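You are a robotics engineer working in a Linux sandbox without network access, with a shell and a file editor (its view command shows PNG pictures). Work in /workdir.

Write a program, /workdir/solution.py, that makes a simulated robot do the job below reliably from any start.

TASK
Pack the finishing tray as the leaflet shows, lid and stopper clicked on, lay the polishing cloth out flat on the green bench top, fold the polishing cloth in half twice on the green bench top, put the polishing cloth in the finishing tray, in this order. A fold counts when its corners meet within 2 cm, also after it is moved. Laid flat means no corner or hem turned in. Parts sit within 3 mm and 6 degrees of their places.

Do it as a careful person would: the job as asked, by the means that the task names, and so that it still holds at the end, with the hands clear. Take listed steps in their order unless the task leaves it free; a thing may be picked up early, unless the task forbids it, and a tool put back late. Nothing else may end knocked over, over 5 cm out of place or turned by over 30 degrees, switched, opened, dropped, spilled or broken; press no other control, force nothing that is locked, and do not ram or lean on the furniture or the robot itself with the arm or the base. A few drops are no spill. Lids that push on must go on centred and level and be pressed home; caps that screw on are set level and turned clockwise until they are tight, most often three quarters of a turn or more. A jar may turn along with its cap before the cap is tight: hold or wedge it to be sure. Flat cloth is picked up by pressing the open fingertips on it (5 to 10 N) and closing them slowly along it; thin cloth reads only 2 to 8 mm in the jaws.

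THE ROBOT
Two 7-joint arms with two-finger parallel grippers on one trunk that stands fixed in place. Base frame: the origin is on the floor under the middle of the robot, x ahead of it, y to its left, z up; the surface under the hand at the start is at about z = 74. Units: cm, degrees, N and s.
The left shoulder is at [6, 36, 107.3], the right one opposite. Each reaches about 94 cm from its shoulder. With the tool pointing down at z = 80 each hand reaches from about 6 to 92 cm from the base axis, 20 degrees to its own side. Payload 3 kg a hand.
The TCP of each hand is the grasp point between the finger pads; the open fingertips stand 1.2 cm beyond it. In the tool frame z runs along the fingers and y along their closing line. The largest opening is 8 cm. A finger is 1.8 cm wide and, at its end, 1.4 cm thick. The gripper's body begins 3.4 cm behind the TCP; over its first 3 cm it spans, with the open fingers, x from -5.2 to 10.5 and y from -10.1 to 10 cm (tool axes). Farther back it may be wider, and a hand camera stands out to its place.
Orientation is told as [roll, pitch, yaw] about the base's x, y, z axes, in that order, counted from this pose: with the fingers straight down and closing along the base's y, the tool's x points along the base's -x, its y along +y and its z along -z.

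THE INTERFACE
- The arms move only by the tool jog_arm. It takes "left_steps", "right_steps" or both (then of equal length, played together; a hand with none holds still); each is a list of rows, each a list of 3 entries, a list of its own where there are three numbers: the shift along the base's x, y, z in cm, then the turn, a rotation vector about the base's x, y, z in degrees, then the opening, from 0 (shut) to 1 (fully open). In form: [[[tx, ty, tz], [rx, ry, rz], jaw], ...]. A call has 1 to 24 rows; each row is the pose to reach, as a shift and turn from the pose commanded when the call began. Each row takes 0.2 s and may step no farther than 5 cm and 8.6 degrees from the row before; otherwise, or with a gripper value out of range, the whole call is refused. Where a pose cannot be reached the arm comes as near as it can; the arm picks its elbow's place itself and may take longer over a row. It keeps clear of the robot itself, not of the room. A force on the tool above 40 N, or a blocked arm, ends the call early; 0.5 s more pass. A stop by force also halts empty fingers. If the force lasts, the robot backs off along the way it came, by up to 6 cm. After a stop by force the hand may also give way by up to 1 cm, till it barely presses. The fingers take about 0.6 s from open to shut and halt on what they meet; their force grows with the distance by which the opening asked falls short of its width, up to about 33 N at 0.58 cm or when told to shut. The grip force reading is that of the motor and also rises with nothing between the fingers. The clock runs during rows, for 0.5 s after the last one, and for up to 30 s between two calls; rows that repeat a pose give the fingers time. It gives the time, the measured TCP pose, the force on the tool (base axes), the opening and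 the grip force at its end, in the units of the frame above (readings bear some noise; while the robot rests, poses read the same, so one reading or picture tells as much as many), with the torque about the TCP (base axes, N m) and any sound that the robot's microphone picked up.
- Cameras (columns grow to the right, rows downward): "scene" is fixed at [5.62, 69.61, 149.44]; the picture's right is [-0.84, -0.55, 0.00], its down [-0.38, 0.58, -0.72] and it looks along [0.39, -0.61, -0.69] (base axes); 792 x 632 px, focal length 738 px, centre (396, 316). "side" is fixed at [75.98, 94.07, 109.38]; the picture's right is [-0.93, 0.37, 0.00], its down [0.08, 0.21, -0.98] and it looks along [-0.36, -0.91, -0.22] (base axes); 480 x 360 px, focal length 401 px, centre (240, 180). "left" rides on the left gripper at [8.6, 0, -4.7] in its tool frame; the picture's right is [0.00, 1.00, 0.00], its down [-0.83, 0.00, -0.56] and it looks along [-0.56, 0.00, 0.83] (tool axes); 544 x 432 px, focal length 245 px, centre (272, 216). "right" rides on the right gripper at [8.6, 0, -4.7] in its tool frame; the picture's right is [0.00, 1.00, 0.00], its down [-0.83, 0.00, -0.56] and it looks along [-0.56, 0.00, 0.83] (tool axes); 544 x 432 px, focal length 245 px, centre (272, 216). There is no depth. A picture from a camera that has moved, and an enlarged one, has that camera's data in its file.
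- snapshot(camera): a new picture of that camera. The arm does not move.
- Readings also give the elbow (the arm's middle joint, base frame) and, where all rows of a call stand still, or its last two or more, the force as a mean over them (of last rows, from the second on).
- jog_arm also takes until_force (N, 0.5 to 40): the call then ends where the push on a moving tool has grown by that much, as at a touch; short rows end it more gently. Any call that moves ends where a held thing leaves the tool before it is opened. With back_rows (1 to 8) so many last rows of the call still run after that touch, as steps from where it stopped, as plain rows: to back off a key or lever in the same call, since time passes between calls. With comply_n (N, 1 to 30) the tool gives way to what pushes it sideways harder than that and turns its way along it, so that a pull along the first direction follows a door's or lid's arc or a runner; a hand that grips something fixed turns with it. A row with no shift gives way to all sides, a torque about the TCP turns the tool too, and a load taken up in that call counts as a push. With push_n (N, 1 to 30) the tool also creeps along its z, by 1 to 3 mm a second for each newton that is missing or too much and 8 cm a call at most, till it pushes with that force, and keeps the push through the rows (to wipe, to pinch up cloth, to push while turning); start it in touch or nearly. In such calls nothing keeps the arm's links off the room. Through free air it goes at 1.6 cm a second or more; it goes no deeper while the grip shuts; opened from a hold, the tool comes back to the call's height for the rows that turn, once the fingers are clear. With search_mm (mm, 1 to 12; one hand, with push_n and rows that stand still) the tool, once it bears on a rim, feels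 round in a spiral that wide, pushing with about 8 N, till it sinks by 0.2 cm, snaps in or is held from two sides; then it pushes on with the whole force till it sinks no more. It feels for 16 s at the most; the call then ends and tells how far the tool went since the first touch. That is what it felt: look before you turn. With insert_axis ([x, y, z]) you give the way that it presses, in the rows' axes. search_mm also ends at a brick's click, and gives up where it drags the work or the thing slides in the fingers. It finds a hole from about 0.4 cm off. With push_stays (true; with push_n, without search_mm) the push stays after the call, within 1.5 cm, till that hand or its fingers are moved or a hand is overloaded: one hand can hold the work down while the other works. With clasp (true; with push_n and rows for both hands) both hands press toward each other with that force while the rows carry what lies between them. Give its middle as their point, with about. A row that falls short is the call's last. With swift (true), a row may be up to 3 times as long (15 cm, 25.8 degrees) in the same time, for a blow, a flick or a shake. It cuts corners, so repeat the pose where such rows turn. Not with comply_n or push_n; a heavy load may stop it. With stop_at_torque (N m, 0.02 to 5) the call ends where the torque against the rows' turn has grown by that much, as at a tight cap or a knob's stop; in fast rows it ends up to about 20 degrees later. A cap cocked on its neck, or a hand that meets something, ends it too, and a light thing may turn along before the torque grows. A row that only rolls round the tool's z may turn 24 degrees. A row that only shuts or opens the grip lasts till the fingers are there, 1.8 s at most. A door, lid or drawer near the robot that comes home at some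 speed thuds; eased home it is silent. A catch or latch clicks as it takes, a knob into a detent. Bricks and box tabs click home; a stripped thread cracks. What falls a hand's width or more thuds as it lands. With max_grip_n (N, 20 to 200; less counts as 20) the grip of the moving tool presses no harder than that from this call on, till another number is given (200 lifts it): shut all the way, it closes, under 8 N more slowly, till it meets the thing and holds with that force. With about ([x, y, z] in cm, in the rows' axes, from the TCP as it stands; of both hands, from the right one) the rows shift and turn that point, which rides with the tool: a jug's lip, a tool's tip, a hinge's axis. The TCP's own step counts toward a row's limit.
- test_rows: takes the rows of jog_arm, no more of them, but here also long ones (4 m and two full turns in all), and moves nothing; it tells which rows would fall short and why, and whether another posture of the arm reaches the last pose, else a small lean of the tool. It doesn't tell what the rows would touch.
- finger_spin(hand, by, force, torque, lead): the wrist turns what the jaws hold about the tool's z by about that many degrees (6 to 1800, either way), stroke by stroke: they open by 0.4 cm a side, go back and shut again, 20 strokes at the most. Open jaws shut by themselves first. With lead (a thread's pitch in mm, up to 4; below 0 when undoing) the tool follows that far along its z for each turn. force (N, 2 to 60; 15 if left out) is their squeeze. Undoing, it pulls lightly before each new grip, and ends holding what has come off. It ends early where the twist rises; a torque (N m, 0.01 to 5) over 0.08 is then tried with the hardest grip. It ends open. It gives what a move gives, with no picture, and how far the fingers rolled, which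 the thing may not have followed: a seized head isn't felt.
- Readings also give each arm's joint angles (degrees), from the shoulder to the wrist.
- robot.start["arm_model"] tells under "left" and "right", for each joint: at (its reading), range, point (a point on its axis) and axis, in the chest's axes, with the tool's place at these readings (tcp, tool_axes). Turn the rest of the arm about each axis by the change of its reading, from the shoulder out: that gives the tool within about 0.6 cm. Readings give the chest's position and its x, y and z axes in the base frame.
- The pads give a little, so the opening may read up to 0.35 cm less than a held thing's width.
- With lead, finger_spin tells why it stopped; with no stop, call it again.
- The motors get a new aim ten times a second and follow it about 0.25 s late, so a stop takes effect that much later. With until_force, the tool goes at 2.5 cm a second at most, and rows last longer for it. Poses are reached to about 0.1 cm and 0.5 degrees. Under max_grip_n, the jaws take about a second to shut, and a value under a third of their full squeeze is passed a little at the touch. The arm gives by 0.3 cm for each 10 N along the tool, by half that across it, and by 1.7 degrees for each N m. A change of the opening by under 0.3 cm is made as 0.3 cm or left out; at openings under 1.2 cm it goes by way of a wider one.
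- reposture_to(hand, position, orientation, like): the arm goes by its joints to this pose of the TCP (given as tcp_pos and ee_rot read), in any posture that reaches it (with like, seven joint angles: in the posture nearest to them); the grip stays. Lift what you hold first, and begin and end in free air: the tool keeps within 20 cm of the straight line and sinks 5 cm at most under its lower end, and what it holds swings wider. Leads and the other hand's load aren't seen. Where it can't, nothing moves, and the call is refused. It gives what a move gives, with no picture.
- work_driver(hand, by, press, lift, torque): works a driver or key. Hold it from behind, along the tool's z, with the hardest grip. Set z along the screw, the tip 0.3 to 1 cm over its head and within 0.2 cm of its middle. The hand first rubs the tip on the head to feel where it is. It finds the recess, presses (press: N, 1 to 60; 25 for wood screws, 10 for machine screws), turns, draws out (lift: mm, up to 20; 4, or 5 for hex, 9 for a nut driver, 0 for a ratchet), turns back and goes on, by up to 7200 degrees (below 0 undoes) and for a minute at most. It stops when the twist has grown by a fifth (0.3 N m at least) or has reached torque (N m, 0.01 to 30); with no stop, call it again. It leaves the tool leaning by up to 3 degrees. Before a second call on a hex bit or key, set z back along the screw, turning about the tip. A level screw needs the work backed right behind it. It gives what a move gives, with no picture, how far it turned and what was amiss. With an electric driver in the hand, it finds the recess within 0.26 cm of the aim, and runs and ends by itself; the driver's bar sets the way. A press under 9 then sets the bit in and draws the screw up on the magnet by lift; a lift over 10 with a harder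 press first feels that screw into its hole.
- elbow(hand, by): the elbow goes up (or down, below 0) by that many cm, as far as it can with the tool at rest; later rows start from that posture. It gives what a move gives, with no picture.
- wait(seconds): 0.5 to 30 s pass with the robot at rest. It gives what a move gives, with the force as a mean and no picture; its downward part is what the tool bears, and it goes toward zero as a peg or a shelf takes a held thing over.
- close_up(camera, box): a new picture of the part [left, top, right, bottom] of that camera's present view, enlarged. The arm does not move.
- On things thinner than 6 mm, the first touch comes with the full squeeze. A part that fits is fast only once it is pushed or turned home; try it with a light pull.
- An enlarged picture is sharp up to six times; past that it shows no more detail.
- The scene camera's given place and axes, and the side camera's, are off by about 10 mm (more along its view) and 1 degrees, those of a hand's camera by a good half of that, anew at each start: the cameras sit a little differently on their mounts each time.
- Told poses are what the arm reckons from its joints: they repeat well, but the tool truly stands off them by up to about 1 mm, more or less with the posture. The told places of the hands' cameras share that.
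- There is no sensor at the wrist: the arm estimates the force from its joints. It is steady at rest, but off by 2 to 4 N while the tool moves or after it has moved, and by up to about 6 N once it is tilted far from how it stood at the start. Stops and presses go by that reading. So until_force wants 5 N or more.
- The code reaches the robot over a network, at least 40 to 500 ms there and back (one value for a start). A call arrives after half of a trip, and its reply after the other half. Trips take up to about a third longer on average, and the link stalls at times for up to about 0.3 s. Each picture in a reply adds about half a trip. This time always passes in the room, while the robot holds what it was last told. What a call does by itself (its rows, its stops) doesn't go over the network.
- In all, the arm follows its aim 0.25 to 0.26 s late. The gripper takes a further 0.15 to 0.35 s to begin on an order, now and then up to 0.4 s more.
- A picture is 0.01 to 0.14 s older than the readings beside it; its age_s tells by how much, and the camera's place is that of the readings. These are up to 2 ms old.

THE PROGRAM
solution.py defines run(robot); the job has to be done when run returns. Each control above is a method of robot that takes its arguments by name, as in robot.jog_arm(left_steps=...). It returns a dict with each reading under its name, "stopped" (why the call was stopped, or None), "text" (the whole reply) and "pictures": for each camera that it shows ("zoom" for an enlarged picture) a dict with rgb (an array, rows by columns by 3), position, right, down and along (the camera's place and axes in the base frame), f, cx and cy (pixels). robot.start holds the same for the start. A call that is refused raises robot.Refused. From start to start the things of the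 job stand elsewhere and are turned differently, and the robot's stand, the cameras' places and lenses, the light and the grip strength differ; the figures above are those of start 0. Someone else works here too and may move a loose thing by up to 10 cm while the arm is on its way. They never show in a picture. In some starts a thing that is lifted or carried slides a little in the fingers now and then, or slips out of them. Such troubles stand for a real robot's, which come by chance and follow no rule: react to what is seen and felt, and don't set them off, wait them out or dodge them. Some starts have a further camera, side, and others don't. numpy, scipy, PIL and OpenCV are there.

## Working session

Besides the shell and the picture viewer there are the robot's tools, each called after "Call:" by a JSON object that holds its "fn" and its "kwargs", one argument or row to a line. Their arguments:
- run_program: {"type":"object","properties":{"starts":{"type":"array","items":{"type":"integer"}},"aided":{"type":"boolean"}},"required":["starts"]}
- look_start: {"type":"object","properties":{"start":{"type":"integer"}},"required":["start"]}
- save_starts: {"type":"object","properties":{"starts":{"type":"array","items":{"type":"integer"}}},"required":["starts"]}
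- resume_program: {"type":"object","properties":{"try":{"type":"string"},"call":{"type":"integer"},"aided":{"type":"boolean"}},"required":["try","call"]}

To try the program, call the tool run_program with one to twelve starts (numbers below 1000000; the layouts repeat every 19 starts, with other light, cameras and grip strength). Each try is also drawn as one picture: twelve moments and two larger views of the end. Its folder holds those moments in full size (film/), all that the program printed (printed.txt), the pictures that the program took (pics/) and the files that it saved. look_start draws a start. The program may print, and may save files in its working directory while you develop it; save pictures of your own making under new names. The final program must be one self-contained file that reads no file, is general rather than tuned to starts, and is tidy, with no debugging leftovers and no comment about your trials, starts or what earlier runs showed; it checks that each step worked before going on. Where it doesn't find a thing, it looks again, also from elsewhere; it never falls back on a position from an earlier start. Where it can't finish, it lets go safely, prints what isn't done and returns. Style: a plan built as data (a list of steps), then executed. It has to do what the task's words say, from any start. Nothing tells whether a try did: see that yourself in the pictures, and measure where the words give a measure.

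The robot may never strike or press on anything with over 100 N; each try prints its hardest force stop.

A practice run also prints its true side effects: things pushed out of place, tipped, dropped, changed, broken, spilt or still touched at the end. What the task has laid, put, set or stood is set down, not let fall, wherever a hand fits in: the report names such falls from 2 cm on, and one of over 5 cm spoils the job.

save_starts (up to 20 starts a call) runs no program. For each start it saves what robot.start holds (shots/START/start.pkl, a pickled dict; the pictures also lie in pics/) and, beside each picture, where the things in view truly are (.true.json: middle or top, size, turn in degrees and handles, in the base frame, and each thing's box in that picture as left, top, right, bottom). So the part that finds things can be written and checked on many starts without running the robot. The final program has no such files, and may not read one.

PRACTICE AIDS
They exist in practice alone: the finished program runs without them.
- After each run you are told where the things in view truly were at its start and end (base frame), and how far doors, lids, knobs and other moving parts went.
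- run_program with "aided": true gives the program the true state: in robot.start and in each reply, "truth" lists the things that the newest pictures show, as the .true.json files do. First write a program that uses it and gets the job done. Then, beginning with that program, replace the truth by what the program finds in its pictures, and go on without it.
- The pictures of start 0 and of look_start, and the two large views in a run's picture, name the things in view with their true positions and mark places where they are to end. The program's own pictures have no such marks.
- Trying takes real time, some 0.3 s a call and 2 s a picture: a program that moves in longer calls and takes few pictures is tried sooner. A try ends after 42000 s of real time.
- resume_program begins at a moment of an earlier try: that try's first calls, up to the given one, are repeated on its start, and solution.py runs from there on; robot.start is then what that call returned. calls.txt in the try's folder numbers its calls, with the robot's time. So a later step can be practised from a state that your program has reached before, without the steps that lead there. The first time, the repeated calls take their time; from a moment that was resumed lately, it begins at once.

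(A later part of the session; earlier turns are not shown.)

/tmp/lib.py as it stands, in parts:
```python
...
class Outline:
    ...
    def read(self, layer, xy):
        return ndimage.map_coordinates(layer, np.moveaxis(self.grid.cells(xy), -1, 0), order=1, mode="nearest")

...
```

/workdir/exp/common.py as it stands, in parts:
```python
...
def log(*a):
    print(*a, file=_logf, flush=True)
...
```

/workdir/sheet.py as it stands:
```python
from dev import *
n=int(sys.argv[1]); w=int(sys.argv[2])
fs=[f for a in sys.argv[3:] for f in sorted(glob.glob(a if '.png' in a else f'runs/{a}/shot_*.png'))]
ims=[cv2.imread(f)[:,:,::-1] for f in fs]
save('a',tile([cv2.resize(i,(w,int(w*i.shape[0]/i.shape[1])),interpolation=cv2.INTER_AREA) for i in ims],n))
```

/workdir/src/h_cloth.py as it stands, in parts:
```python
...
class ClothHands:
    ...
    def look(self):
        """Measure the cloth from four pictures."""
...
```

Call:
{"fn": "run_program", "kwargs": {
  "starts": [1,2,4,11],
  "aided": true
}}

```text
start 1: the program ran to its end; ended at 659 s after 313 calls; force stops 0; side effects: none; picture: runs/095_start1/film.png
truly, at the start (base frame, cm): wax tin middle [41.3, 23.8, 76.0], turned 84.0 degrees; teak oil bottle middle [25.4, 25.8, 78.1], turned 57.0 degrees; cork rubbing block middle [39.0, -2.0, 75.8], turned -123.0 degrees; wax tin lid middle [26.8, 16.2, 74.6], turned -153.0 degrees; bottle stopper middle [43.8, 13.6, 75.2], turned -78.0 degrees; polishing cloth middle [61.5, 20.0, 76.1], its own corners [[58.6, 26.5, 74.1], [51.3, 20.2, 74.1], [69.9, 16.6, 74.1], [68.8, 29.0, 74.4]], 24% lying open; green bench top top [53.5, -10.0, 74.0], turned -90.0 degrees; finishing tray top [38.5, -43.0, 74.6], turned -90.0 degrees; leaflet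 middle [69.6, -12.4, 87.3], turned -93.0 degrees; finishing tray middle [42.0, -43.0, 75.4], turned -90.0 degrees
truly, at the end (base frame, cm): wax tin middle [53.1, -36.1, 77.2], turned 70.0 degrees; teak oil bottle middle [53.0, -43.8, 79.3], turned 3.0 degrees; cork rubbing block middle [52.8, -51.3, 77.0], turned -91.0 degrees; wax tin lid middle [53.1, -36.1, 79.0], turned 119.0 degrees; bottle stopper middle [53.0, -43.8, 83.4], turned -112.0 degrees; polishing cloth middle [43.1, 0.6, 74.9], its own corners [[55.0, 4.9, 76.8], [52.2, 8.9, 74.1], [34.3, 9.9, 74.1], [28.8, -10.2, 74.2]], 46% lying open; green bench top top [53.5, -10.0, 74.0], turned -90.0 degrees; finishing tray top [38.3, -43.3, 74.6], turned -91.0 degrees; finishing tray middle [41.8, -43.3, 75.4], turned -91.0 degrees; leaflet middle [69.6, -12.4, 87.3], turned -93.0 degrees; double groove rail middle [51.0, -75.5, 75.1], turned 0.0 degrees; double groove rail middle [44.0, -75.5, 75.1], turned 0.0 degrees; single groove rail middle [37.0, -75.5, 75.1], turned 0.0 degrees
Could not lay the cloth out flat: the cloth does not lie flat
le "solution.py", line 2322, in run
    if not left: left = execute(robot, plan[6:])
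                        ~~~~~~~^^^^^^^^^^^^^^^^^
  File "solution.py", line 2172, in execute
    if attempt(robot, step.goal, step.action):
       ~~~~~~~^^^^^^^^^^^^^^^^^^^^^^^^^^^^^^^
  File "solution.py", line 2158, in attempt
    action()
    ~~~~~~^^
  File "solution.py", line 2115, in lay_flat
    cloth = self.in_tray()
  File "solution.py", line 2061, in in_tray
    keep(self.rig, view, bay, "tray %.2f" % tray.score)
                                            ^^^^
NameError: name 'tray' is not defined

start 2: the program ran to its end; ended at 389 s after 249 calls; force stops 0; side effects: oil bottle on the floor; picture: runs/095_start2/film.png
truly, at the start (base frame, cm): wax tin middle [40.1, 36.7, 76.0], turned -25.0 degrees; teak oil bottle middle [66.0, 49.0, 78.1], turned 96.0 degrees; cork rubbing block middle [61.5, 20.6, 75.8], turned 120.0 degrees; wax tin lid middle [49.4, 39.3, 74.6], turned -59.0 degrees; bottle stopper middle [46.2, 15.9, 75.2], turned -52.0 degrees; polishing cloth middle [70.7, 36.4, 75.8], its own corners [[63.7, 42.3, 74.1], [58.7, 35.1, 75.8], [78.6, 32.0, 74.0], [72.4, 45.9, 74.1]], 24% lying open; green bench top top [63.5, 5.0, 74.0], turned -90.0 degrees; finishing tray top [48.5, -28.0, 74.6], turned -90.0 degrees; leaflet middle [82.1, 0.1, 87.3], turned -89.0 degrees; finishing tray middle [52.0, -28.0, 75.4], turned -90.0 degrees
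truly, at the end (base frame, cm): wax tin middle [63.3, -20.4, 77.2], turned -67.0 degrees; teak oil bottle middle [26.1, 63.0, 1.9], turned 178.0 degrees; cork rubbing block middle [61.5, 20.6, 75.8], turned 120.0 degrees; wax tin lid middle [63.3, -20.4, 79.0], turned -115.0 degrees; bottle stopper middle [46.4, 15.6, 75.3], turned -50.0 degrees; polishing cloth middle [70.7, 36.4, 75.8], its own corners [[63.7, 42.3, 74.1], [58.7, 35.1, 75.8], [78.6, 32.0, 74.0], [72.4, 45.9, 74.1]], 24% lying open; green bench top top [63.5, 5.0, 74.0], turned -90.0 degrees; finishing tray top [48.5, -28.0, 74.6], turned -90.0 degrees; finishing tray middle [52.0, -28.0, 75.4], turned -90.0 degrees; single groove rail middle [47.0, -60.5, 75.1], turned 0.0 degrees; single groove rail middle [40.0, -60.5, 75.1], turned 0.0 degrees; double groove rail middle [54.0, -60.5, 75.1], turned 0.0 degrees; double groove rail middle [61.0, -60.5, 75.1], turned 0.0 degrees
Could not pack the teak oil bottle: the teak oil bottle left the fingers
Could not pack the teak oil bottle: the teak oil bottle is not in sight
Could not pack the teak oil bottle: the teak oil bottle is not in sight
Could not pack the teak oil bottle: the teak oil bottle is not in sight
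Could not pack the teak oil bottle: the teak oil bottle is not in sight
Could not pack the teak oil bottle: the teak oil bottle is not in sight
undone ['pack the teak oil bottle', 'pack the bottle stopper', 'pack the cork rubbing block']

start 4: the program ran to its end; ended at 670 s after 337 calls; force stops 0; side effects: none; picture: runs/095_start4/film.png
truly, at the start (base frame, cm): wax tin middle [46.9, 28.8, 76.0], turned 95.0 degrees; teak oil bottle middle [62.5, 27.2, 78.1], turned 109.0 degrees; cork rubbing block middle [50.4, 2.7, 75.8], turned -119.0 degrees; wax tin lid middle [39.9, 18.5, 74.6], turned -78.0 degrees; bottle stopper middle [55.4, 25.5, 75.2], turned 103.0 degrees; polishing cloth middle [75.5, 12.7, 75.8], its own corners [[68.7, 18.2, 74.1], [64.8, 8.3, 74.3], [86.6, 14.8, 74.3], [83.4, 20.5, 74.1]], 25% lying open; green bench top top [63.5, -15.0, 74.0], turned -90.0 degrees; finishing tray top [48.5, -48.0, 74.6], turned -90.0 degrees; leaflet middle [80.6, -20.0, 87.3], turned -88.0 degrees; finishing tray middle [52.0, -48.0, 75.4], turned -90.0 degrees
truly, at the end (base frame, cm): wax tin middle [63.2, -40.5, 77.2], turned 117.0 degrees; teak oil bottle middle [63.2, -48.3, 79.3], turned 75.0 degrees; cork rubbing block middle [63.1, -55.6, 77.0], turned -90.0 degrees; wax tin lid middle [63.2, -40.5, 79.0], turned -116.0 degrees; bottle stopper middle [63.2, -48.3, 83.4], turned 73.0 degrees; polishing cloth middle [49.9, -5.8, 74.4], its own corners [[42.2, 8.4, 74.1], [41.5, -18.6, 74.5], [41.8, -20.4, 74.1], [42.3, 8.7, 74.1]], 45% lying open; green bench top top [63.5, -15.0, 74.0], turned -90.0 degrees; finishing tray top [48.5, -48.0, 74.6], turned -90.0 degrees; finishing tray middle [52.0, -48.0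, 75.4], turned -90.0 degrees; leaflet middle [80.6, -20.0, 87.3], turned -88.0 degrees; double groove rail middle [61.0, -80.5, 75.1], turned 0.0 degrees; double groove rail middle [54.0, -80.5, 75.1], turned 0.0 degrees; single groove rail middle [47.0, -80.5, 75.1], turned 0.0 degrees
Could not fold the cloth in half again: the crease could not be pinched up
le "solution.py", line 2322, in run
    if not left: left = execute(robot, plan[6:])
                        ~~~~~~~^^^^^^^^^^^^^^^^^
  File "solution.py", line 2172, in execute
    if attempt(robot, step.goal, step.action):
       ~~~~~~~^^^^^^^^^^^^^^^^^^^^^^^^^^^^^^^
  File "solution.py", line 2158, in attempt
    action()
    ~~~~~~^^
  File "solution.py", line 2115, in lay_flat
    cloth = self.in_tray()
  File "solution.py", line 2061, in in_tray
    keep(self.rig, view, bay, "tray %.2f" % tray.score)
                                            ^^^^
NameError: name 'tray' is not defined

start 11: the program ran to its end; ended at 836 s after 431 calls; force stops 0; side effects: none; picture: runs/095_start11/film.png
truly, at the start (base frame, cm): wax tin middle [35.5, 15.5, 76.0], turned 169.0 degrees; teak oil bottle middle [33.9, 34.9, 78.1], turned 60.0 degrees; cork rubbing block middle [34.9, 26.1, 75.8], turned -53.0 degrees; wax tin lid middle [35.6, -1.7, 74.6], turned 20.0 degrees; bottle stopper middle [24.4, 19.5, 75.2], turned -44.0 degrees; polishing cloth middle [60.5, 25.8, 76.0], its own corners [[54.6, 33.9, 74.1], [47.8, 25.2, 75.2], [70.7, 24.0, 74.1], [64.3, 33.4, 74.1]], 25% lying open; green bench top top [48.5, -5.0, 74.0], turned -90.0 degrees; finishing tray top [33.5, -38.0, 74.6], turned -90.0 degrees; leaflet middle [64.7, -12.7, 87.3], turned -93.0 degrees; finishing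 tray middle [37.0, -38.0, 75.4], turned -90.0 degrees
truly, at the end (base frame, cm): wax tin middle [48.4, -33.2, 77.2], turned 138.0 degrees; teak oil bottle middle [47.8, -41.0, 79.3], turned -93.0 degrees; cork rubbing block middle [47.3, -48.4, 77.0], turned -94.0 degrees; wax tin lid middle [48.4, -33.2, 79.0], turned -21.0 degrees; bottle stopper middle [47.8, -41.0, 83.4], turned -100.0 degrees; polishing cloth middle [34.8, 6.6, 74.4], its own corners [[26.4, -8.0, 74.1], [26.0, -5.8, 74.1], [27.2, 21.2, 74.1], [27.1, 20.9, 74.1]], 44% lying open; green bench top top [48.5, -5.0, 74.0], turned -90.0 degrees; finishing tray top [33.2, -39.5, 74.6], turned -94.0 degrees; finishing tray middle [36.7, -39.8, 75.4], turned -94.0 degrees; leaflet middle [64.7, -12.7, 87.3], turned -93.0 degrees; double groove rail middle [46.0, -70.5, 75.1], turned 0.0 degrees; double groove rail middle [39.0, -70.5, 75.1], turned 0.0 degrees; single groove rail middle [32.0, -70.5, 75.1], turned 0.0 degrees; single groove rail middle [25.0, -70.5, 75.1], turned 0.0 degrees
Could not pack the wax tin: the wax tin left the fingers
Could not pack the wax tin: the wax tin left the fingers
Could not pack the cork rubbing block: the cork rubbing block slid in the fingers
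Could not pack the cork rubbing block: the cork rubbing block left the fingers
Could not pack the cork rubbing block: the cork rubbing block slid in the fingers
Could not pack the cork rubbing block: the cork rubbing block slid in the fingers
Could not fold the cloth in half again: the crease could not be pinched up
le "solution.py", line 2322, in run
    if not left: left = execute(robot, plan[6:])
                        ~~~~~~~^^^^^^^^^^^^^^^^^
  File "solution.py", line 2172, in execute
    if attempt(robot, step.goal, step.action):
       ~~~~~~~^^^^^^^^^^^^^^^^^^^^^^^^^^^^^^^
  File "solution.py", line 2158, in attempt
    action()
    ~~~~~~^^
  File "solution.py", line 2115, in lay_flat
    cloth = self.in_tray()
  File "solution.py", line 2061, in in_tray
    keep(self.rig, view, bay, "tray %.2f" % tray.score)
                                            ^^^^
NameError: name 'tray' is not defined
```

```bash
cd /workdir; cat > brief.sh <<'EOF'
#!/bin/bash
# usage: brief.sh N -> short story of the newest N runs
cd /workdir; for r in $(ls runs | tail -$1); do echo "== $r"; python3 - runs/$r/log.txt <<'PY'
import sys,re
out=[]
for l in open(sys.argv[1]):
    l=l.strip()
    m=re.match(r'CLOTH #(\d+) look(\d+) (.*?) ?A([\d.]+) slack ([\d.]+)',l)
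    if m:
        t=m.group(3); x=re.search(r'\| (pairs \S+ \S+|spread \S+)',l)
        out.append('%s%s %s%s'%(m.group(2)+':',re.sub(r' -?\d\d$','',t),m.group(4)[1:] if m.group(4)<'1' else m.group(4),' '+x.group(1) if x and 'fold' in t else '')); n=m.group(1)
    elif l.startswith('CLOTH') and 'tray' in l: x=re.search(r'\| (pairs \S+ \S+|spread \S+)',l); out.append('tray '+(x.group(1) if x else ''))
    elif l.startswith('size'): out.append(l[l.index('excess'):])
    elif l.startswith(('TROUBLE','FAILED','PACKED')): out.append('\n  '+l[:110]+'\n  ')
    elif l.startswith('DONE') and 'cloth' in l: out.append('<%s #%s>'%(l.split()[1].upper(),n))
    elif 'passed its limit' in l: out.append('!!%s %sN'%(l.split()[0],re.search(r'limit at (\d*)',l).group(1)))
print(' | '.join(out))
PY
done
EOF
chmod +x brief.sh; ./brief.sh 4
```

```text
== 095_start1

  PACKED True 158
   | 1: .20 | 2:trail .21 | 3:trail .31 | 4:miss .31 | 5:miss .31 | 6:toward -9 .40 | 7:away .32 | 8:miss .33 | 
  TROUBLE lay the cloth out flat the cloth does not lie flat
   | 
  FAILED NameError("name 'tray' is not defined")
  
== 095_start11

  TROUBLE pack the wax tin the wax tin left the fingers
   | 
  TROUBLE pack the wax tin the wax tin left the fingers
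   | 
  TROUBLE pack the cork rubbing block the cork rubbing block slid in the fingers
   | 
  TROUBLE pack the cork rubbing block the cork rubbing block left the fingers
   | 
  TROUBLE pack the cork rubbing block the cork rubbing block slid in the fingers
   | 
  TROUBLE pack the cork rubbing block the cork rubbing block slid in the fingers
   | 
  PACKED True 292
   | 1: .22 | 2:trail .35 | 3:away -9 .44 | 4:toward .78 | 5:away .94 | 6:smooth 1.00 | <LAY #398> | 7:fold .51 pairs 0.3 0.6 | excess [0.3  0.23] | <FOLD #417> | 
  TROUBLE fold the cloth in half again the crease could not be pinched up
   | 
  FAILED NameError("name 'tray' is not defined")
  
== 095_start2

  TROUBLE pack the teak oil bottle the teak oil bottle left the fingers
   | 
  TROUBLE pack the teak oil bottle the teak oil bottle is not in sight
   | 
  TROUBLE pack the teak oil bottle the teak oil bottle is not in sight
   | 
  TROUBLE pack the teak oil bottle the teak oil bottle is not in sight
   | 
  TROUBLE pack the teak oil bottle the teak oil bottle is not in sight
   | 
  TROUBLE pack the teak oil bottle the teak oil bottle is not in sight
   | 
  PACKED False 249
  
== 095_start4

  PACKED True 188
   | 1: .26 | 2:trail .23 | 3:toward -5 .37 | 4:away .87 | 5:away .99 | 6:smooth 1.00 | <LAY #303> | 7:fold .51 pairs 0.3 0.7 | excess [0.3  0.15] | <FOLD #322> | 
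  TROUBLE fold the cloth in half again the crease could not be pinched up
   | 
  FAILED NameError("name 'tray' is not defined")
  
```

```bash
cd /workdir && sed -i 's/"tray %.2f" % tray.score/"tray"/' src/i_fold.py; for s in 4 11; do grep -A14 "^DONE fold" runs/095_start$s/log.txt | cut -c1-230; done; echo; grep -B22 -m1 "^TROUBLE" runs/095_start2/log.txt | cut -c1-200; python3 sheet.py 8 250 095_start1 095_start4 095_start11
```

```text
DONE fold the cloth in half
poses [('left', array([58.1, -5.8, 75.5]), -180, array([-0.26, -0.  , -0.97])), ('right', array([43.3, -6. , 75.5]), 0, array([ 0.26,  0.  , -0.97]))]
#323  t=633 (2s) l [49.66, 4.7, 105.28] [-1, -10, -112] w5.77 F[1.3, 0.5, -0.5] e-0 r [40.47, -16.45, 105.43] [0, -10, 0] w5.77 F[0.0, 1.3, -0.4] e-22  
#324  t=636 (2s) l [58.01, -5.72, 85.03] [0, -15, -180] w5.77 F[1.6, 0.3, 0.0] e-0 r [43.13, -5.86, 85.04] [0, -15, 0] w5.77 F[-2.4, 1.1, 0.4] e-22  
#325 elbow t=638 (1s) r [43.15, -5.91, 85.05] [0, -15, 0] w5.77 F[-2.0, 1.1, -0.3] e-7  
#326  t=640 (1s) l [58.13, -5.88, 77.03] [0, -15, -180] w5.77 F[-1.0, 1.2, -1.6] e0 r [43.26, -5.97, 76.98] [0, -15, 0] w5.77 F[0.0, 1.4, -0.6] e-7  
#327  t=642 (3s) l [58.07, -5.77, 75.5] [0, -15, -180] w5.46 F[-0.9, 1.8, -0.5] e-0  
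#328  t=645 (5s) r [43.23, -6.02, 75.57] [0, -15, 0] w5.49 F[-0.8, 2.3, 0.8] e-7  
#329  t=651 (15s) l [58.09, -5.93, 75.51] [0, -14, -179] w0.81 F[0.0, 1.8, -1.2] e0 r [43.41, -5.97, 75.58] [0, -15, 0] w0.87 F[-1.5, 1.1, 1.4] e-7 stopped in row 17 (left hand): the held thing left the tool; the commanded  
pinch left stretch 63 tare -1.5 z 0.02 w 0.81 right stretch 38 tare -0.6 z 0.09 w 0.87
#330  t=652 (4s) l [58.09, -5.92, 77.96] [0, -14, -179] w0.22 F[-0.4, 1.1, -2.1] e0 r [43.42, -5.96, 77.98] [0, -15, 0] w0.34 F[-1.4, 0.7, -1.3] e-7  
TROUBLE fold the cloth in half again the crease could not be pinched up
#331  t=653 (2s) l [58.09, -5.92, 77.95] [0, -14, -179] w0.22 F[-0.4, 1.1, -2.0] e0 r [43.42, -5.95, 77.98] [0, -15, 0] w0.34 F[-1.3, 0.6, -1.2] e-7  
#332  t=656 (3s) l [58.12, -5.85, 85.88] [0, -14, -179] w4.20 F[1.4, 1.1, -0.6] e0 r [43.46, -6.0, 86.02] [0, -15, 0] w4.23 F[-0.1, 2.2, -0.8] e-7  
#333  t=659 (2s) l [58.07, -6.01, 101.99] [0, -14, -179] w4.20 F[0.4, 0.9, -0.7] e0 r [43.51, -6.02, 102.0] [0, -15, 0] w4.23 F[-1.2, 1.9, -1.1] e-9  
DONE fold the cloth in half
poses [('left', array([42.5,  6.6, 75.5]), -179, array([-0.26, -0.  , -0.97])), ('right', array([27.7,  6.3, 75.5]), 1, array([ 0.26,  0.  , -0.97]))]
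#418  t=802 (3s) l [36.24, 17.11, 105.36] [-1, -10, -112] w5.57 F[0.4, 0.5, -0.7] e1 r [26.96, -4.04, 105.34] [0, -10, 1] w5.50 F[0.8, 0.6, 1.6] e12  
#419  t=805 (2s) l [42.48, 6.56, 85.03] [0, -15, -180] w5.57 F[-0.1, -0.3, 0.3] e-1 r [27.63, 6.34, 84.99] [0, -15, 1] w5.50 F[-1.1, 0.2, 0.5] e-4  
#420  t=807 (1s) l [42.5, 6.57, 77.02] [0, -15, -179] w5.57 F[1.8, 1.3, 2.0] e-2 r [27.81, 6.37, 76.96] [0, -15, 1] w5.50 F[-0.1, 0.2, 1.5] e-7  
#421  t=809 (3s) l [42.38, 6.53, 75.59] [0, -15, -179] w5.57 F[-0.1, 1.2, 2.3] e-2 stopped in row 5 (left hand): TOUCH was asked; the commanded pose now lies  
#422  t=811 (4s) r [27.71, 6.37, 75.59] [0, -15, 1] w5.50 F[0.1, 0.3, 0.5] e-7 stopped in row 5 (right hand): TOUCH was asked; the commanded pose now lies 
#423  t=818 (21s) l [42.39, 6.4, 75.6] [0, -15, -179] w0.74 F[0.9, 2.1, 1.9] e-1 r [27.92, 6.47, 75.59] [0, -15, 1] w0.72 F[1.2, 2.1, 1.7] e-7 stopped in row 18 (left hand): the held thing left the tool; the commanded  
pinch left stretch 44 tare 1.5 z 0.11 w 0.74 right stretch 39 tare 1.5 z 0.10 w 0.72
#424  t=820 (4s) l [42.4, 6.4, 78.02] [0, -15, -179] w0.24 F[1.3, 0.0, 0.8] e-1 r [27.86, 6.47, 78.06] [0, -15, 1] w0.26 F[0.2, 0.4, -2.3] e-6  
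TROUBLE fold the cloth in half again the crease could not be pinched up
#425  t=821 (2s) l [42.4, 6.39, 78.03] [0, -15, -179] w0.24 F[1.3, 0.0, 0.8] e-1 r [27.87, 6.47, 78.06] [0, -15, 1] w0.26 F[0.2, 0.4, -2.4] e-6  
#426  t=823 (3s) l [42.4, 6.4, 86.05] [0, -15, -179] w4.15 F[0.0, 0.9, 0.0] e-1 r [27.94, 6.49, 86.05] [0, -15, 1] w4.18 F[-0.1, 0.3, -2.0] e-4  
#427  t=825 (1s) l [42.35, 6.42, 101.99] [0, -15, -179] w4.15 F[-0.1, 1.0, -1.8] e0 r [27.9, 6.43, 101.93] [0, -15, 1] w4.18 F[0.8, 1.3, -1.5] e6  
DONE let go

#104  t=185 (2s) r [63.26, -20.32, 80.99] [0, 0, 0] w0.00 F[0.4, -0.2, 1.5] e3 stopped in row 8 (right hand): TOUCH was asked; the commanded pose now lies 
felt wax tin lid 0.14
#105  t=187 (3s) r [63.27, -20.29, 80.83] [0, 0, 0] w0.00 F[-3.2, -0.3, 16.6] e3  {'heard': 'snap'}
wax tin lid pressed snap
#106  t=188 (1s) r [63.16, -20.35, 84.03] [0, 0, 0] w0.00 F[0.0, 0.9, -1.6] e3  
#107  t=190 (1s) r [67.13, -20.33, 88.83] [0, 0, 0] w7.99 F[1.4, -0.1, -1.1] e3  
tray Place(foot=array([ 52.03, -28.05,  74.  ]), yaw=np.float64(0.3183067577861109), tilt=0.0, score=np.float64(0.17127699645670824))
sighted wax tin lid [0.22 0.04 0.  ] 0.37 0.97 {'centre': [63.3, -20.4, 79.0], 'yaw': -115.0, 'tilt': 0, 'foot_top_z': [78.3, 79.6]}
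DONE pack the wax tin lid
#110  t=193 (1s) r [58.37, -28.06, 102.43] [0, 21, 0] w7.99 F[-1.6, 0.1, -1.9] e1  
view_tray [ 52.03 -27.98  74.  ] 0.0 0.45
#112  t=199 (3s) r [67.13, -28.13, 92.5] [0, 0, 0] w7.99 F[1.3, 1.1, -0.6] e2  
tray Place(foot=array([ 52.04, -28.04,  74.  ]), yaw=np.float64(0.3041597907733949), tilt=0.0, score=np.float64(0.23277745524861765))
#115  t=204 (3s) r [37.96, -57.96, 115.91] [0, 0, 0] w7.99 F[0.3, 1.5, -1.3] e3  
#116  t=208 (2s) l [68.46, 45.72, 91.24] [0, 0, -48] w7.84 F[-0.8, -1.7, 0.5] e-4  
measured teak oil bottle Place(foot=array([65.93, 49.03, 74.  ]), yaw=np.float64(0.0), tilt=0, score=np.float64(0.3652135319650196)) {'centre': [66.0, 49.0, 78.1], 'yaw': 96.0, 'tilt': 0, 'foot_top_z'
#118  t=211 (1s) l [65.91, 49.08, 84.95] [0, 0, -48] w5.74 F[0.6, -1.1, 0.1] e-4  
#120  t=214 (2s) l [65.93, 49.06, 79.36] [0, 0, -48] w5.74 F[-0.2, -0.5, -1.0] e-4  
#121  t=216 (1s) l [65.94, 49.03, 79.32] [0, 0, -48] w3.48 F[0.1, -0.4, -0.5] e-4  
inhand taken teak oil bottle [-0.   -0.09 -0.  ] tilt 0 w 3.48
#123  t=220 (4s) l [44.84, 26.81, 80.78] [0, 0, -32] w3.37 F[-0.7, -0.5, -1.1] e-2  
#124  t=222 (2s) l [44.51, 16.97, 83.22] [0, 0, -27] w1.85 F[0.0, -0.7, 1.2] e-2 stopped in row 6 (left hand): the held thing left the tool; the commanded p 
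TROUBLE pack the teak oil bottle the teak oil bottle left the fingers
```

View /workdir/v/a.png

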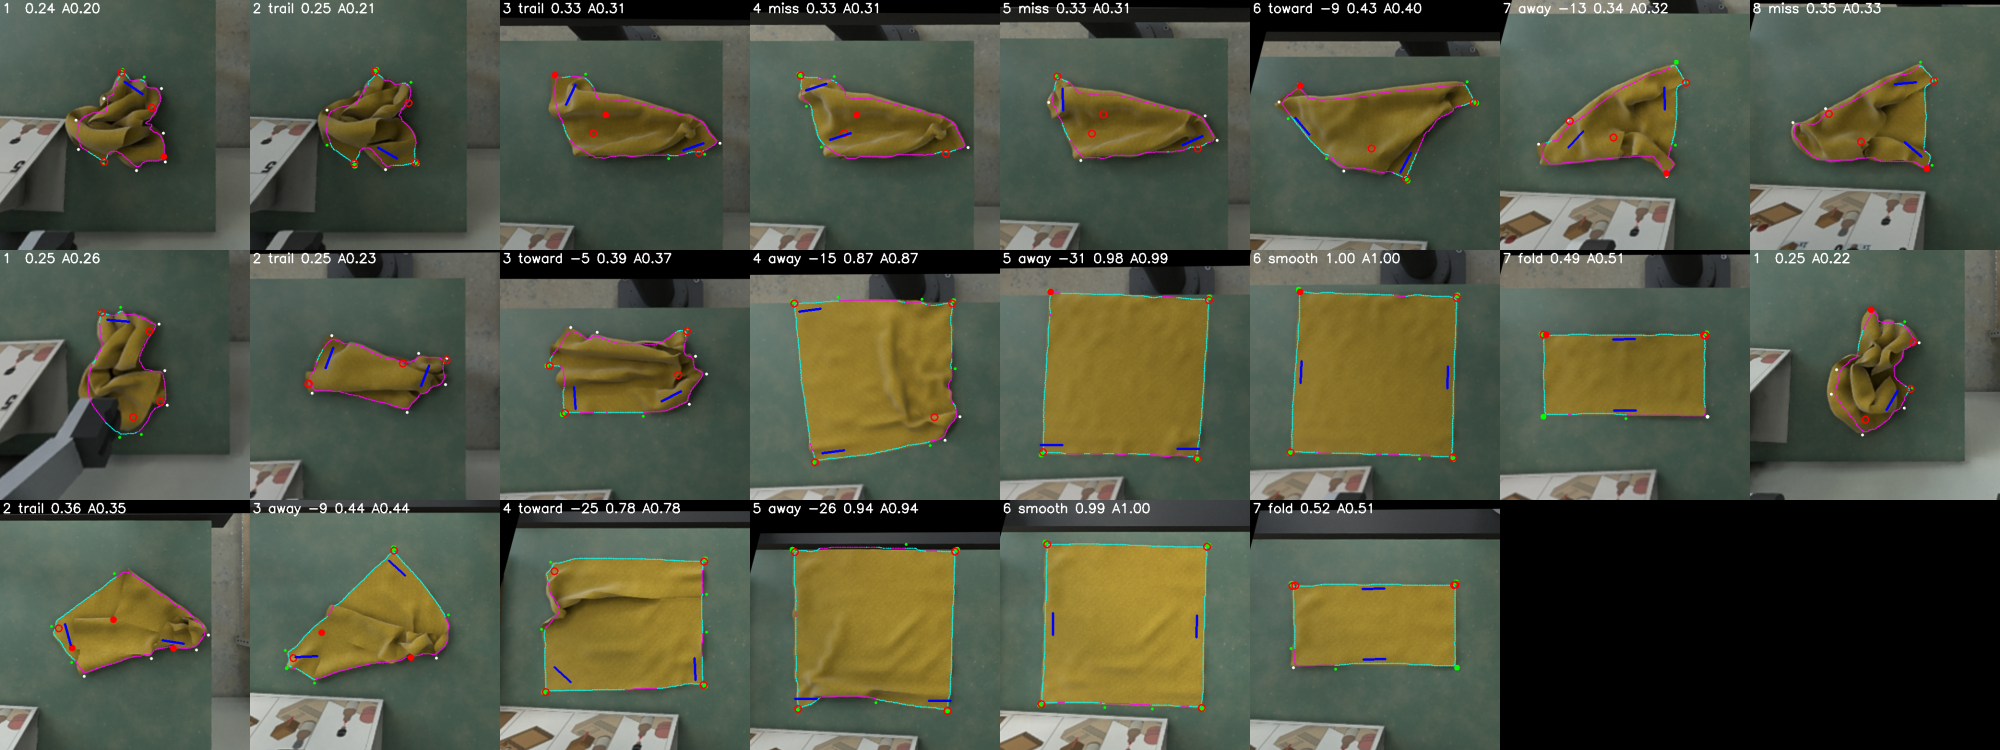

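```bash
cd /workdir && cat src/f_pack.py
```

```text
# ---------------------------------------------------------------- packing the tray

HOVER = 9.0
STAND_OFF = 4.0
ERECTING_PITCH = 40.0
CARRY_GAP = 1.4


@dataclass
class Grasp:
    """A way to take a part and the tilt to set it down in; it is ready if the part can go straight into the tray."""
    cost: float
    hand: str
    position: np.ndarray
    axes: np.ndarray
    width: float
    tilt: float
    ready: bool


def hover_pose(top, axes):
    """A pose from which the camera sees this point well, clear of the fingers and what they hold."""
    return at(top[:2] - STAND_OFF * unit(axes[:2, 0]), max(top[2] + HOVER, 85.5)), axes


def top_of(part, place):
    return at(place.point(z=part.height / 2), body_points(part, place)[:, 2].max())


def grips(hand, part, place):
    """(yaw, pitch, position, width, tilt to set down in) for each way in which the fingers fit the part as it is."""
    around = bearing(place.foot - SHOULDER[hand]) + np.arange(-170, 171, 10)
    if place.tilt == 0:
        width, height = part.grip
        return [(yaw, pitch, place.foot + UP * (height + np.sin(np.radians(abs(pitch)))), width, 0)
                for pitch in (0, 15, -15, 30, -30) for yaw in (around if part.round else (place.yaw, place.yaw + 180))]
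    width, head = part.head[0], place.point(z=part.head[1])
    if place.tilt == 180:
        return [(yaw, pitch, head + UP * 1.0, width, -100 if pitch < -20 else 180) for yaw in around for pitch in (-25, 0, 20)]
    if part is TIN:
        return [(place.yaw + 180, -10, head + UP * 0.5, width, 35)] + [
            (place.yaw + side, pitch, head + UP * 1.0, part.height, 90) for side in (90, -90) for pitch in (15, -15)]
    erecting = (place.yaw, ERECTING_PITCH, head - 0.55 * tool(place.yaw, ERECTING_PITCH)[:, 2], width, 0)
    body = (head, width) if part is STOPPER else (place.point(z=3.4), part.grip[0])
    return [erecting] + [(place.yaw + flip, pitch, body[0] + UP * 0.3, body[1], place.tilt)
                         for flip in (0, 180) for pitch in (0, 15)]


def grasps(hand, part, place, obstacles):
    """The hand's possible grasps of the part, best first."""
    top, found = top_of(part, place), []
    obstacles = obstacles[np.linalg.norm(obstacles[:, :2] - top[:2], axis=1) < 30]
    for yaw, pitch, position, width, tilt in grips(hand, part, place):
        axes = tool(yaw, pitch)
        hover = hover_pose(top, axes)
        ready = hand == "right" and (pitch == place.tilt == 0 or part is STOPPER and pitch == ERECTING_PITCH)
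        if not (reachable(hand, position, axes) and reachable(hand, *hover)):
            continue
        gap = min(clearance(obstacles, position, axes, width + 2.0), clearance(obstacles, *hover, FULL_OPEN))
        if gap > 0.2:
            lean = -1.5 if pitch == ERECTING_PITCH else abs(pitch) / 10
            swivel = abs(wrap(yaw - 0.7 * bearing(place.foot - SHOULDER[hand]))) / 60
            cost = swivel + lean + 3 * max(0, 2.0 - gap) + 3 * (not ready) + 6 * (tilt == 180)
            found.append(Grasp(cost, hand, position, axes, width, tilt, ready))
    return sorted(found, key=lambda grasp: grasp.cost)


class Packer:
    """Moves the kit's parts from the bench into the tray."""

    def __init__(self, site):
        self.site, self.rig = site, site.rig
        self.packed, self.tried, self.clicked = [], set(), set()
        self.part = self.grasp = self.offset = self.attitude = self.imprint = None

    def find(self, part, misses):
        """Look over the whole bench again, and from elsewhere if need be; a spot missed twice is ruled out."""
        site = self.site
        ruled_out = [(part, a) for k, a in enumerate(misses) if any(np.linalg.norm(a - b) < 2.0 for b in misses[:k])]
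        for apart, z in ((27.0, 112.0), (17.0, 104.0), (38.0, 106.0)):
            site.map_things(site.overview(apart, z), [p for p in PARTS if p not in self.packed], ruled_out)
            if part in site.places:
                return
        raise Trouble(f"the {part.name} is not in sight")

    def options(self, part):
        """The possible grasps, best first; if there are none, those that brush the top of the heaped cloth."""
        site = self.site
        for give in (0.0, 2.5):
            obstacles = site.obstacles(part, give)
            found = [grasp for h in HANDS for grasp in grasps(h, part, site.places[part], obstacles)]
            if found:
                break
        return sorted(found, key=lambda grasp: grasp.cost)

    def make_room(self, part):
        """Move the loose part that stands nearest to this one to a free spot."""
        places = self.site.places
        gaps = {other: np.linalg.norm(places[other].foot - places[part].foot) for other in places
                if other is not part and other not in self.packed and self.options(other)}
        if min(gaps.values(), default=np.inf) > 18:
            raise Trouble(f"no hand fits round the {part.name}")
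        self.pick_up(min(gaps, key=gaps.get))
        self.relay()

    def measure(self, hand, part, guess):
        """The part's exact place from the hand's present pose, or None if it is not near the guess."""
        middle = guess.point(z=part.height / 2)
        view = self.rig.close_look(hand, middle, max(part.radius, part.height / 2) + 4.5)
        return recognise(view, part, self.site.ground(middle))

    def pick_up(self, part):
        """Find the part and take it with the hand that suits it best."""
        rig, site, misses = self.rig, self.site, []
        for _ in range(9):
            if part not in site.places:
                self.find(part, misses)
            options = self.options(part)
            if not options:
                self.make_room(part)
                continue
            aim = options[0]
            site.park(OTHER[aim.hand])
            site.travel(aim.hand, *hover_pose(top_of(part, site.places[part]), aim.axes), jaw=1.0)
            guess = site.places.pop(part)
            place = self.measure(aim.hand, part, guess)
            log("measured", part.name, place, truth(rig, part.name))
            if place is None:
                misses.append(guess.foot[:2])
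                continue
            site.places[part] = place
            options = self.options(part)
            near = [g for g in options if g.hand == aim.hand and g.cost < options[0].cost + 1.5
                    and angle_between(g.axes, rig.axes(g.hand)) < 25]
            if near and self.take(part, site.places.pop(part), near[0]):
                return
        raise Trouble(f"the {part.name} could not be picked up")

    def fetch(self, part):
        """Get the part into the right hand, by way of a better spot on the bench where that is needed."""
        for _ in range(5):
            self.pick_up(part)
            if self.grasp.ready:
                return
            self.relay()
        raise Trouble(f"the {part.name} could not be stood up")

    def take(self, part, place, grasp):
        """Close the fingers on the part; False if it has been moved meanwhile or was missed."""
        rig, hand = self.rig, grasp.hand
        opening = min(1.0, (grasp.width + 2.0) / FULL_OPEN)
        above = at(grasp.position, top_of(part, place)[2] + tip_height(grasp.axes) + 1.5)
        rig.follow({hand: [(at(above, rig.pos(hand)[2]), grasp.axes, opening), (above, None, None)]}, step=3.0)
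        view = rig.close_look(hand, place.point(z=part.height / 2), max(part.radius, part.height / 2) + 3.0)
        again = refine(view, part.outlines, place, 0.7)
        if (again.score > 0.13 and np.linalg.norm(again.foot - place.foot) < 0.45
                and not rig.move(hand, grasp.position, grasp.axes, step=0.5, until_force=9.0)["stopped"]):
            rig.follow({hand: [(None, None, (grasp.width + 0.3) / FULL_OPEN), (None, None, 0.0)]})
            axes = rig.axes(hand)
            yaw = yaw_of(hand, axes)
            quarters = round(wrap(place.yaw - yaw) / 90) if place.tilt % 180 else 0
            self.part, self.grasp = part, grasp
            self.offset = (place.foot - rig.pos(hand)) @ axes * [1, 0, 1]
            self.attitude = axes.T @ Place(place.foot, yaw + 90 * quarters, place.tilt).axes
            if self.holding():
                view = rig.look(hand)
                inside = silhouette(view, part.hull, place)
                self.imprint = inside, edge_grain(view)[inside]
                in_hand(self, "taken")
                return True
            rig.move(hand, jaw=opening)
        self.part = None
        rig.move(hand, above + UP * HOVER)
        return False

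    def holding(self):
        return abs(self.rig.width(self.grasp.hand) - self.grasp.width + 0.1) < 0.45

    def has_slid(self):
        """Whether the load's edges no longer lie where the hand's camera saw them when it was gripped."""
        inside, before = self.imprint
        now = edge_grain(self.rig.look(self.grasp.hand))[inside]
        match = np.vdot(before, now).real / (np.linalg.norm(before) * np.linalg.norm(now))
        log("match", self.part.name, round(match, 2))
        in_hand(self, "held")
        return match < 0.4

    def tool_pose(self, place):
        """The tool pose that puts the held part in this place."""
        axes = place.axes @ self.attitude.T
        return place.foot - axes @ self.offset, axes

    def route(self, position, axes, aside):
        """Poses that carry the load there on a bent line, each as low as the things beneath it allow."""
        rig, hand = self.rig, self.grasp.hand
        start, clutter, obstacles = rig.pos(hand), self.site.clutter(), self.site.obstacles()
        way, load = position[:2] - start[:2], self.offset + self.part.hull @ self.attitude.T
        poses, heights = [], []
        for share in np.linspace(0, 1, int(np.linalg.norm(way) / 2.5) + 6):
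            xy = start[:2] + share * way + aside * np.sin(np.pi * share) * across(unit(way))
            now = between(hand, rig.axes(hand), axes, share)
            hang = max(-(load @ now[2]).min(), tip_height(now), -hand_points(np.zeros(3), now)[:, 2].min())
            beneath = np.linalg.norm(clutter[:, :2] - xy, axis=1) < np.linalg.norm(load @ now[:2].T, axis=1).max() + 1.5
            z = clutter[beneath, 2].max(initial=BENCH_Z) + CARRY_GAP + hang
            near = obstacles[np.linalg.norm(obstacles[:, :2] - xy, axis=1) < 30]
            while z < 112 and clearance(near, at(xy, z), now, self.grasp.width) < 1.2:
                z += 0.8
            poses.append((xy, now))
            heights.append(z)
        heights = np.array(heights)
        heights[-1] = max(heights[-1], position[2])
        steps = np.abs(np.subtract.outer(*[np.arange(len(heights))] * 2))
        heights = (heights - 3.5 * np.maximum(steps - 1, 0)).max(1)
        return [(at(xy, z), now, None) for (xy, now), z in zip(poses, heights)]

    def carry(self, position, axes):
        """Carry the held part there by the way that keeps it lowest over the bench."""
        rig, hand = self.rig, self.grasp.hand

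        def cost(aside, path):
            points = np.array([pose[0] for pose in path])
            overhang = np.maximum(self.site.bench[0][0] + 7 - points[:, 0], 0)
            awkward = [not reachable(hand, *pose[:2]) for pose in path]
            return points[:, 2].mean() + abs(aside) / 12 + 2 * overhang.mean() + 10 * np.mean(awkward)

        routes = [(aside, self.route(position, axes, aside)) for aside in (0, 6, -6, 12, -12)]
        path = min(routes, key=lambda route: cost(*route))[1]
        rig.follow({hand: path + [(position, axes, None)]}, step=3.0)
        if self.holding() and np.linalg.norm(rig.pos(hand) - position) > 1.5:
            self.site.recover(hand, position, axes)
        if not self.holding():
            raise Trouble(f"the {self.part.name} left the fingers")

    def touch_down(self, hand, position, axes):
        """Lower the hand gently to the first touch, at most a little past this pose; how far above it that was."""
        self.rig.move(hand, position - UP * 1.3, axes, step=0.3, until_force=6.0)
        return self.rig.pos(hand)[2] - position[2]

    def let_go(self):
        rig, hand = self.rig, self.grasp.hand
        rig.move(hand, jaw=(self.grasp.width + 1.4) / FULL_OPEN)
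        rig.move(hand, rig.pos(hand) + UP * HOVER, step=2.0)
        self.part = None

    def relay(self):
        """Set the held part down on a free spot, in an attitude nearer to the one that the right hand needs."""
        site, part, hand, tilt = self.site, self.part, self.grasp.hand, self.grasp.tilt
        points = site.obstacles()
        wish = np.array([np.clip(site.leaflet[:, 0].min() - 17, 40.0, 48.0), max(site.tray.foot[1] + 30, -4.0)])
        spots = np.array([wish + (dx, dy) for dx in np.arange(-10, 11, 2.0) for dy in np.arange(-10, 25, 2.0)])
        spots = spots[site.open_bench(spots, 6.0)]
        room = np.array([np.linalg.norm(points[:, :2] - xy, axis=1).min() for xy in spots])
        for xy in spots[np.argsort(np.linalg.norm(spots - wish, axis=1) + 6 * np.maximum(0, 12.5 - room))][:40]:
            for yaw in (-20, 20, -60, -100, 60, -160, 160, 100):
                place = resting(part, at(xy, BENCH_Z), yaw, tilt)
                position, axes = self.tool_pose(place)
                rise = max(0.0, BENCH_Z + 0.2 - hand_points(position, axes)[:, 2].min())
                after = resting(part, at(xy, BENCH_Z), yaw + 180 * (tilt < 0), 90 if tilt < 0 else 0 if tilt < 45 else tilt)
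                if (rise < 1.5 and reachable(hand, position, axes)
                        and clearance(points, position, axes, self.grasp.width + 1.4) > 1.0
                        and any(g.ready or after.tilt for g in grasps("right", part, after, points)[:1])):
                    self.carry(position + UP * (rise + CARRY_GAP), axes)
                    self.touch_down(hand, position + UP * (rise + 1.3 * (rise > 0)), axes)
                    self.let_go()
                    site.places[part] = after
                    return
        raise Trouble(f"there is no room to set the {part.name} down")

    def home(self, part):
        """Where the leaflet shows the part."""
        if part in CAP_SEATS:
            base, rise = CAP_SEATS[part]
            return Place(self.site.places[base].foot + UP * rise, self.site.tray.yaw)
        tray = self.site.tray
        return Place(tray.point(POCKETS[part], POCKET_FLOOR), tray.yaw + (0.0 if part.round else 90.0))

    def inspect(self, part):
        """Look down on the part's place, measuring the tray and what is packed in it; the enlarged picture."""
        rig, site = self.rig, self.site
        top = self.home(CAP_SEATS.get(part, [part])[0]).foot
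        top[2] = self.home(part).foot[2] + part.height
        site.travel("right", *hover_pose(top, tool(site.tray.yaw)), jaw=1.0, height=max(top[2] + HOVER, rig.pos("right")[2], 91.0))
        site.tray = refine(rig.look("right"), TRAY_OUTLINES[1:], site.tray, 0.8, 1.0)
        log("tray", site.tray)
        for packed in self.packed:
            site.places[packed] = self.home(packed)
        return rig.close_look("right", self.home(part).point(z=part.height / 2), part.radius + 4.0)

    def sighted(self, part, view):
        """Whether the picture shows the part in its place; its exact place is then noted."""
        home = self.home(part)
        seen = refine(view, part.outlines, home, 0.6)
        share = painted_share(view, part, seen)
        log("sighted", part.name, np.round(seen.foot - home.foot, 2), round(seen.score, 2), round(share, 2), truth(self.rig, part.name))
        if seen.score < 0.24 or share < 0.6 or np.linalg.norm(seen.foot - home.foot) > 0.45:
            return False
        if part is BLOCK and not self.feel_top(part, home, back_off=True):
            return False
        self.site.places[part] = seen
        return True

    def feel_top(self, part, home, back_off=False):
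        """Whether the shut fingertips meet the part's top at the height that it has in its place."""
        rig, axes = self.rig, tool(home.yaw)
        position = home.point(z=part.height + TIP)
        rig.follow({"right": [(position + UP * 7, axes, 0.0)] + [(position + UP * 1.8, axes, 0.0)] * 2}, step=2.0)
        early = self.touch_down("right", position, axes)
        log("felt", part.name, round(early, 2))
        if back_off:
            rig.move("right", position + UP * 7)
        return abs(early) < 0.9

    def insert(self, part, home):
        """Lower the held part into its pocket, or on to its base, and let go of it."""
        rig = self.rig
        base, rise = CAP_SEATS.get(part, (None, POCKET_FLOOR))
        depth = (base.height if base else TRAY_HEIGHT) - rise
        position, axes = self.tool_pose(home)
        self.carry(position + UP * (depth + CARRY_GAP), axes)
        if self.has_slid():
            self.offset = self.offset - 1.2 * UP @ axes
            raise Trouble(f"the {part.name} slid in the fingers")
        for _ in range(3):
            rig.move("right", position + UP * (depth + 0.5), axes, step=1.0)
            if np.linalg.norm((rig.pos("right") - position)[:2]) < 0.06:
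                break
        if self.touch_down("right", position, axes) > depth / 2:
            self.push(12.0, search_mm=5, insert_axis=[0, 0, -1])
        log(part.name, "short", round(rig.pos("right")[2] - position[2], 2), rig.heard)
        if not -1.0 < rig.pos("right")[2] - position[2] < depth / 2:
            rig.move("right", rig.pos("right") + UP * 2.5)
            raise Trouble(f"the {part.name} does not go into its place")
        self.let_go()

    def push(self, force, **search):
        still = [[[0, 0, 0], [0, 0, 0], self.rig.jaw["right"]]] * 8
        self.rig.call("jog_arm", right_steps=still, push_n=force, **search)

    def press_home(self, part, home):
        """Press on the middle of the cap with the shut fingertips until it clicks."""
        rig = self.rig
        if self.feel_top(part, home):
            for force in (18.0, 30.0):
                if "snap" not in rig.heard:
                    self.push(force)
        log(part.name, "pressed", rig.heard)
        rig.move("right", rig.pos("right") + UP * 4)

    def pack(self, part):
        """Put the part where the leaflet shows it, and click it on if it is a cap."""
        rig, site = self.rig, self.site
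        site.view_tray()
        view = self.inspect(part)
        if part in CAP_SEATS:
            base = CAP_SEATS[part][0]
            site.places[base] = refine(view, base.outlines, site.places[base], 0.4)
        home, rig.heard = self.home(part), ""
        if part not in self.tried or not self.sighted(part, view):
            self.tried.add(part)
            self.fetch(part)
            rig.heard = ""
            self.insert(part, home)
        if part in CAP_SEATS and "snap" not in rig.heard:
            self.press_home(part, home)
        if "snap" in rig.heard:
            self.clicked.add(part)
        if not self.sighted(part, self.inspect(part)):
            raise Trouble(f"the {part.name} does not sit in its place")
        if part in CAP_SEATS and part not in self.clicked:
            raise Trouble(f"the {part.name} has not clicked on")
        self.packed.append(part)

    def put_aside(self):
        """After a failed step, set down what the hand may still hold: on a free spot, or else where it is."""
        try:
            if self.part is not None and self.holding():
                self.relay()
        finally:
            if self.part is not None and self.holding():
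                hand = self.grasp.hand
                self.touch_down(hand, at(self.rig.pos(hand), BENCH_Z + 3), self.rig.axes(hand))
                self.let_go()
            self.part = None
```

```bash
cd /workdir && grep -h -A11 "^poses" runs/083_start0/log.txt | cut -c1-200 | sed -n '1p;6,12p'; grep -h variant runs/08[0-3]_*/log.txt; python3 - <<'EOF'
import glob,re
for f in sorted(glob.glob('runs/*/log.txt')):
    L=open(f).read().split('\n')
    for i,l in enumerate(L):
        m=re.match(r'TROUBLE.*the ([a-z ]+) left the fingers',l)
        if m:
            part=m.group(1).split('the ')[-1]
            prev=[x for x in L[:i] if 'left the tool' in x][-1:] or ['']
            nxt=[x for x in L[i:] if x.startswith('measured '+part) and 'centre' in x][:1] or ['']
            print(f[5:16],part[-8:],re.findall(r'[lr] \[[^\]]*\]',prev[0])[:1],re.findall(r"'centre': (\[.*?\]).*'tilt': (\d+)",nxt[0]))
EOF
```

```text
variant {'side': 'near', 'way': -1, 'lean': 45, 'high': 0.3}
variant {'side': 'near', 'way': -1, 'lean': 0, 'high': 0.25, 'over': 3.0}
variant {'side': 'left', 'way': 1, 'lean': 30, 'high': 0.2, 'over': 2.5}
038_start2/ wax tin ['r [66.68, -19.64, 85.88]'] [('[67.4, -10.8, 76.6]', '90')]
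038_start4/ wax tin ['r [67.04, -39.98, 85.79]'] []
038_start5/  tin lid ['r [57.41, -13.68, 76.68]'] [('[56.8, -12.5, 74.6]', '0')]
041_start3/ ng block ['r [58.52, -19.29, 80.01]'] []
065_start3/  tin lid ['r [46.68, -1.22, 76.87]'] [('[45.2, 4.2, 74.6]', '0')]
095_start11 wax tin ['r [38.85, 3.75, 79.89]'] [('[38.9, 6.0, 76.0]', '0')]
095_start11 wax tin ['r [48.33, -29.44, 81.49]'] [('[48.4, -21.9, 76.0]', '0')]
095_start11 ng block ['r [38.24, -11.86, 78.86]'] [('[38.4, -10.8, 75.8]', '0')]
095_start2/ l bottle ['l [44.51, 16.97, 83.22]'] []
```

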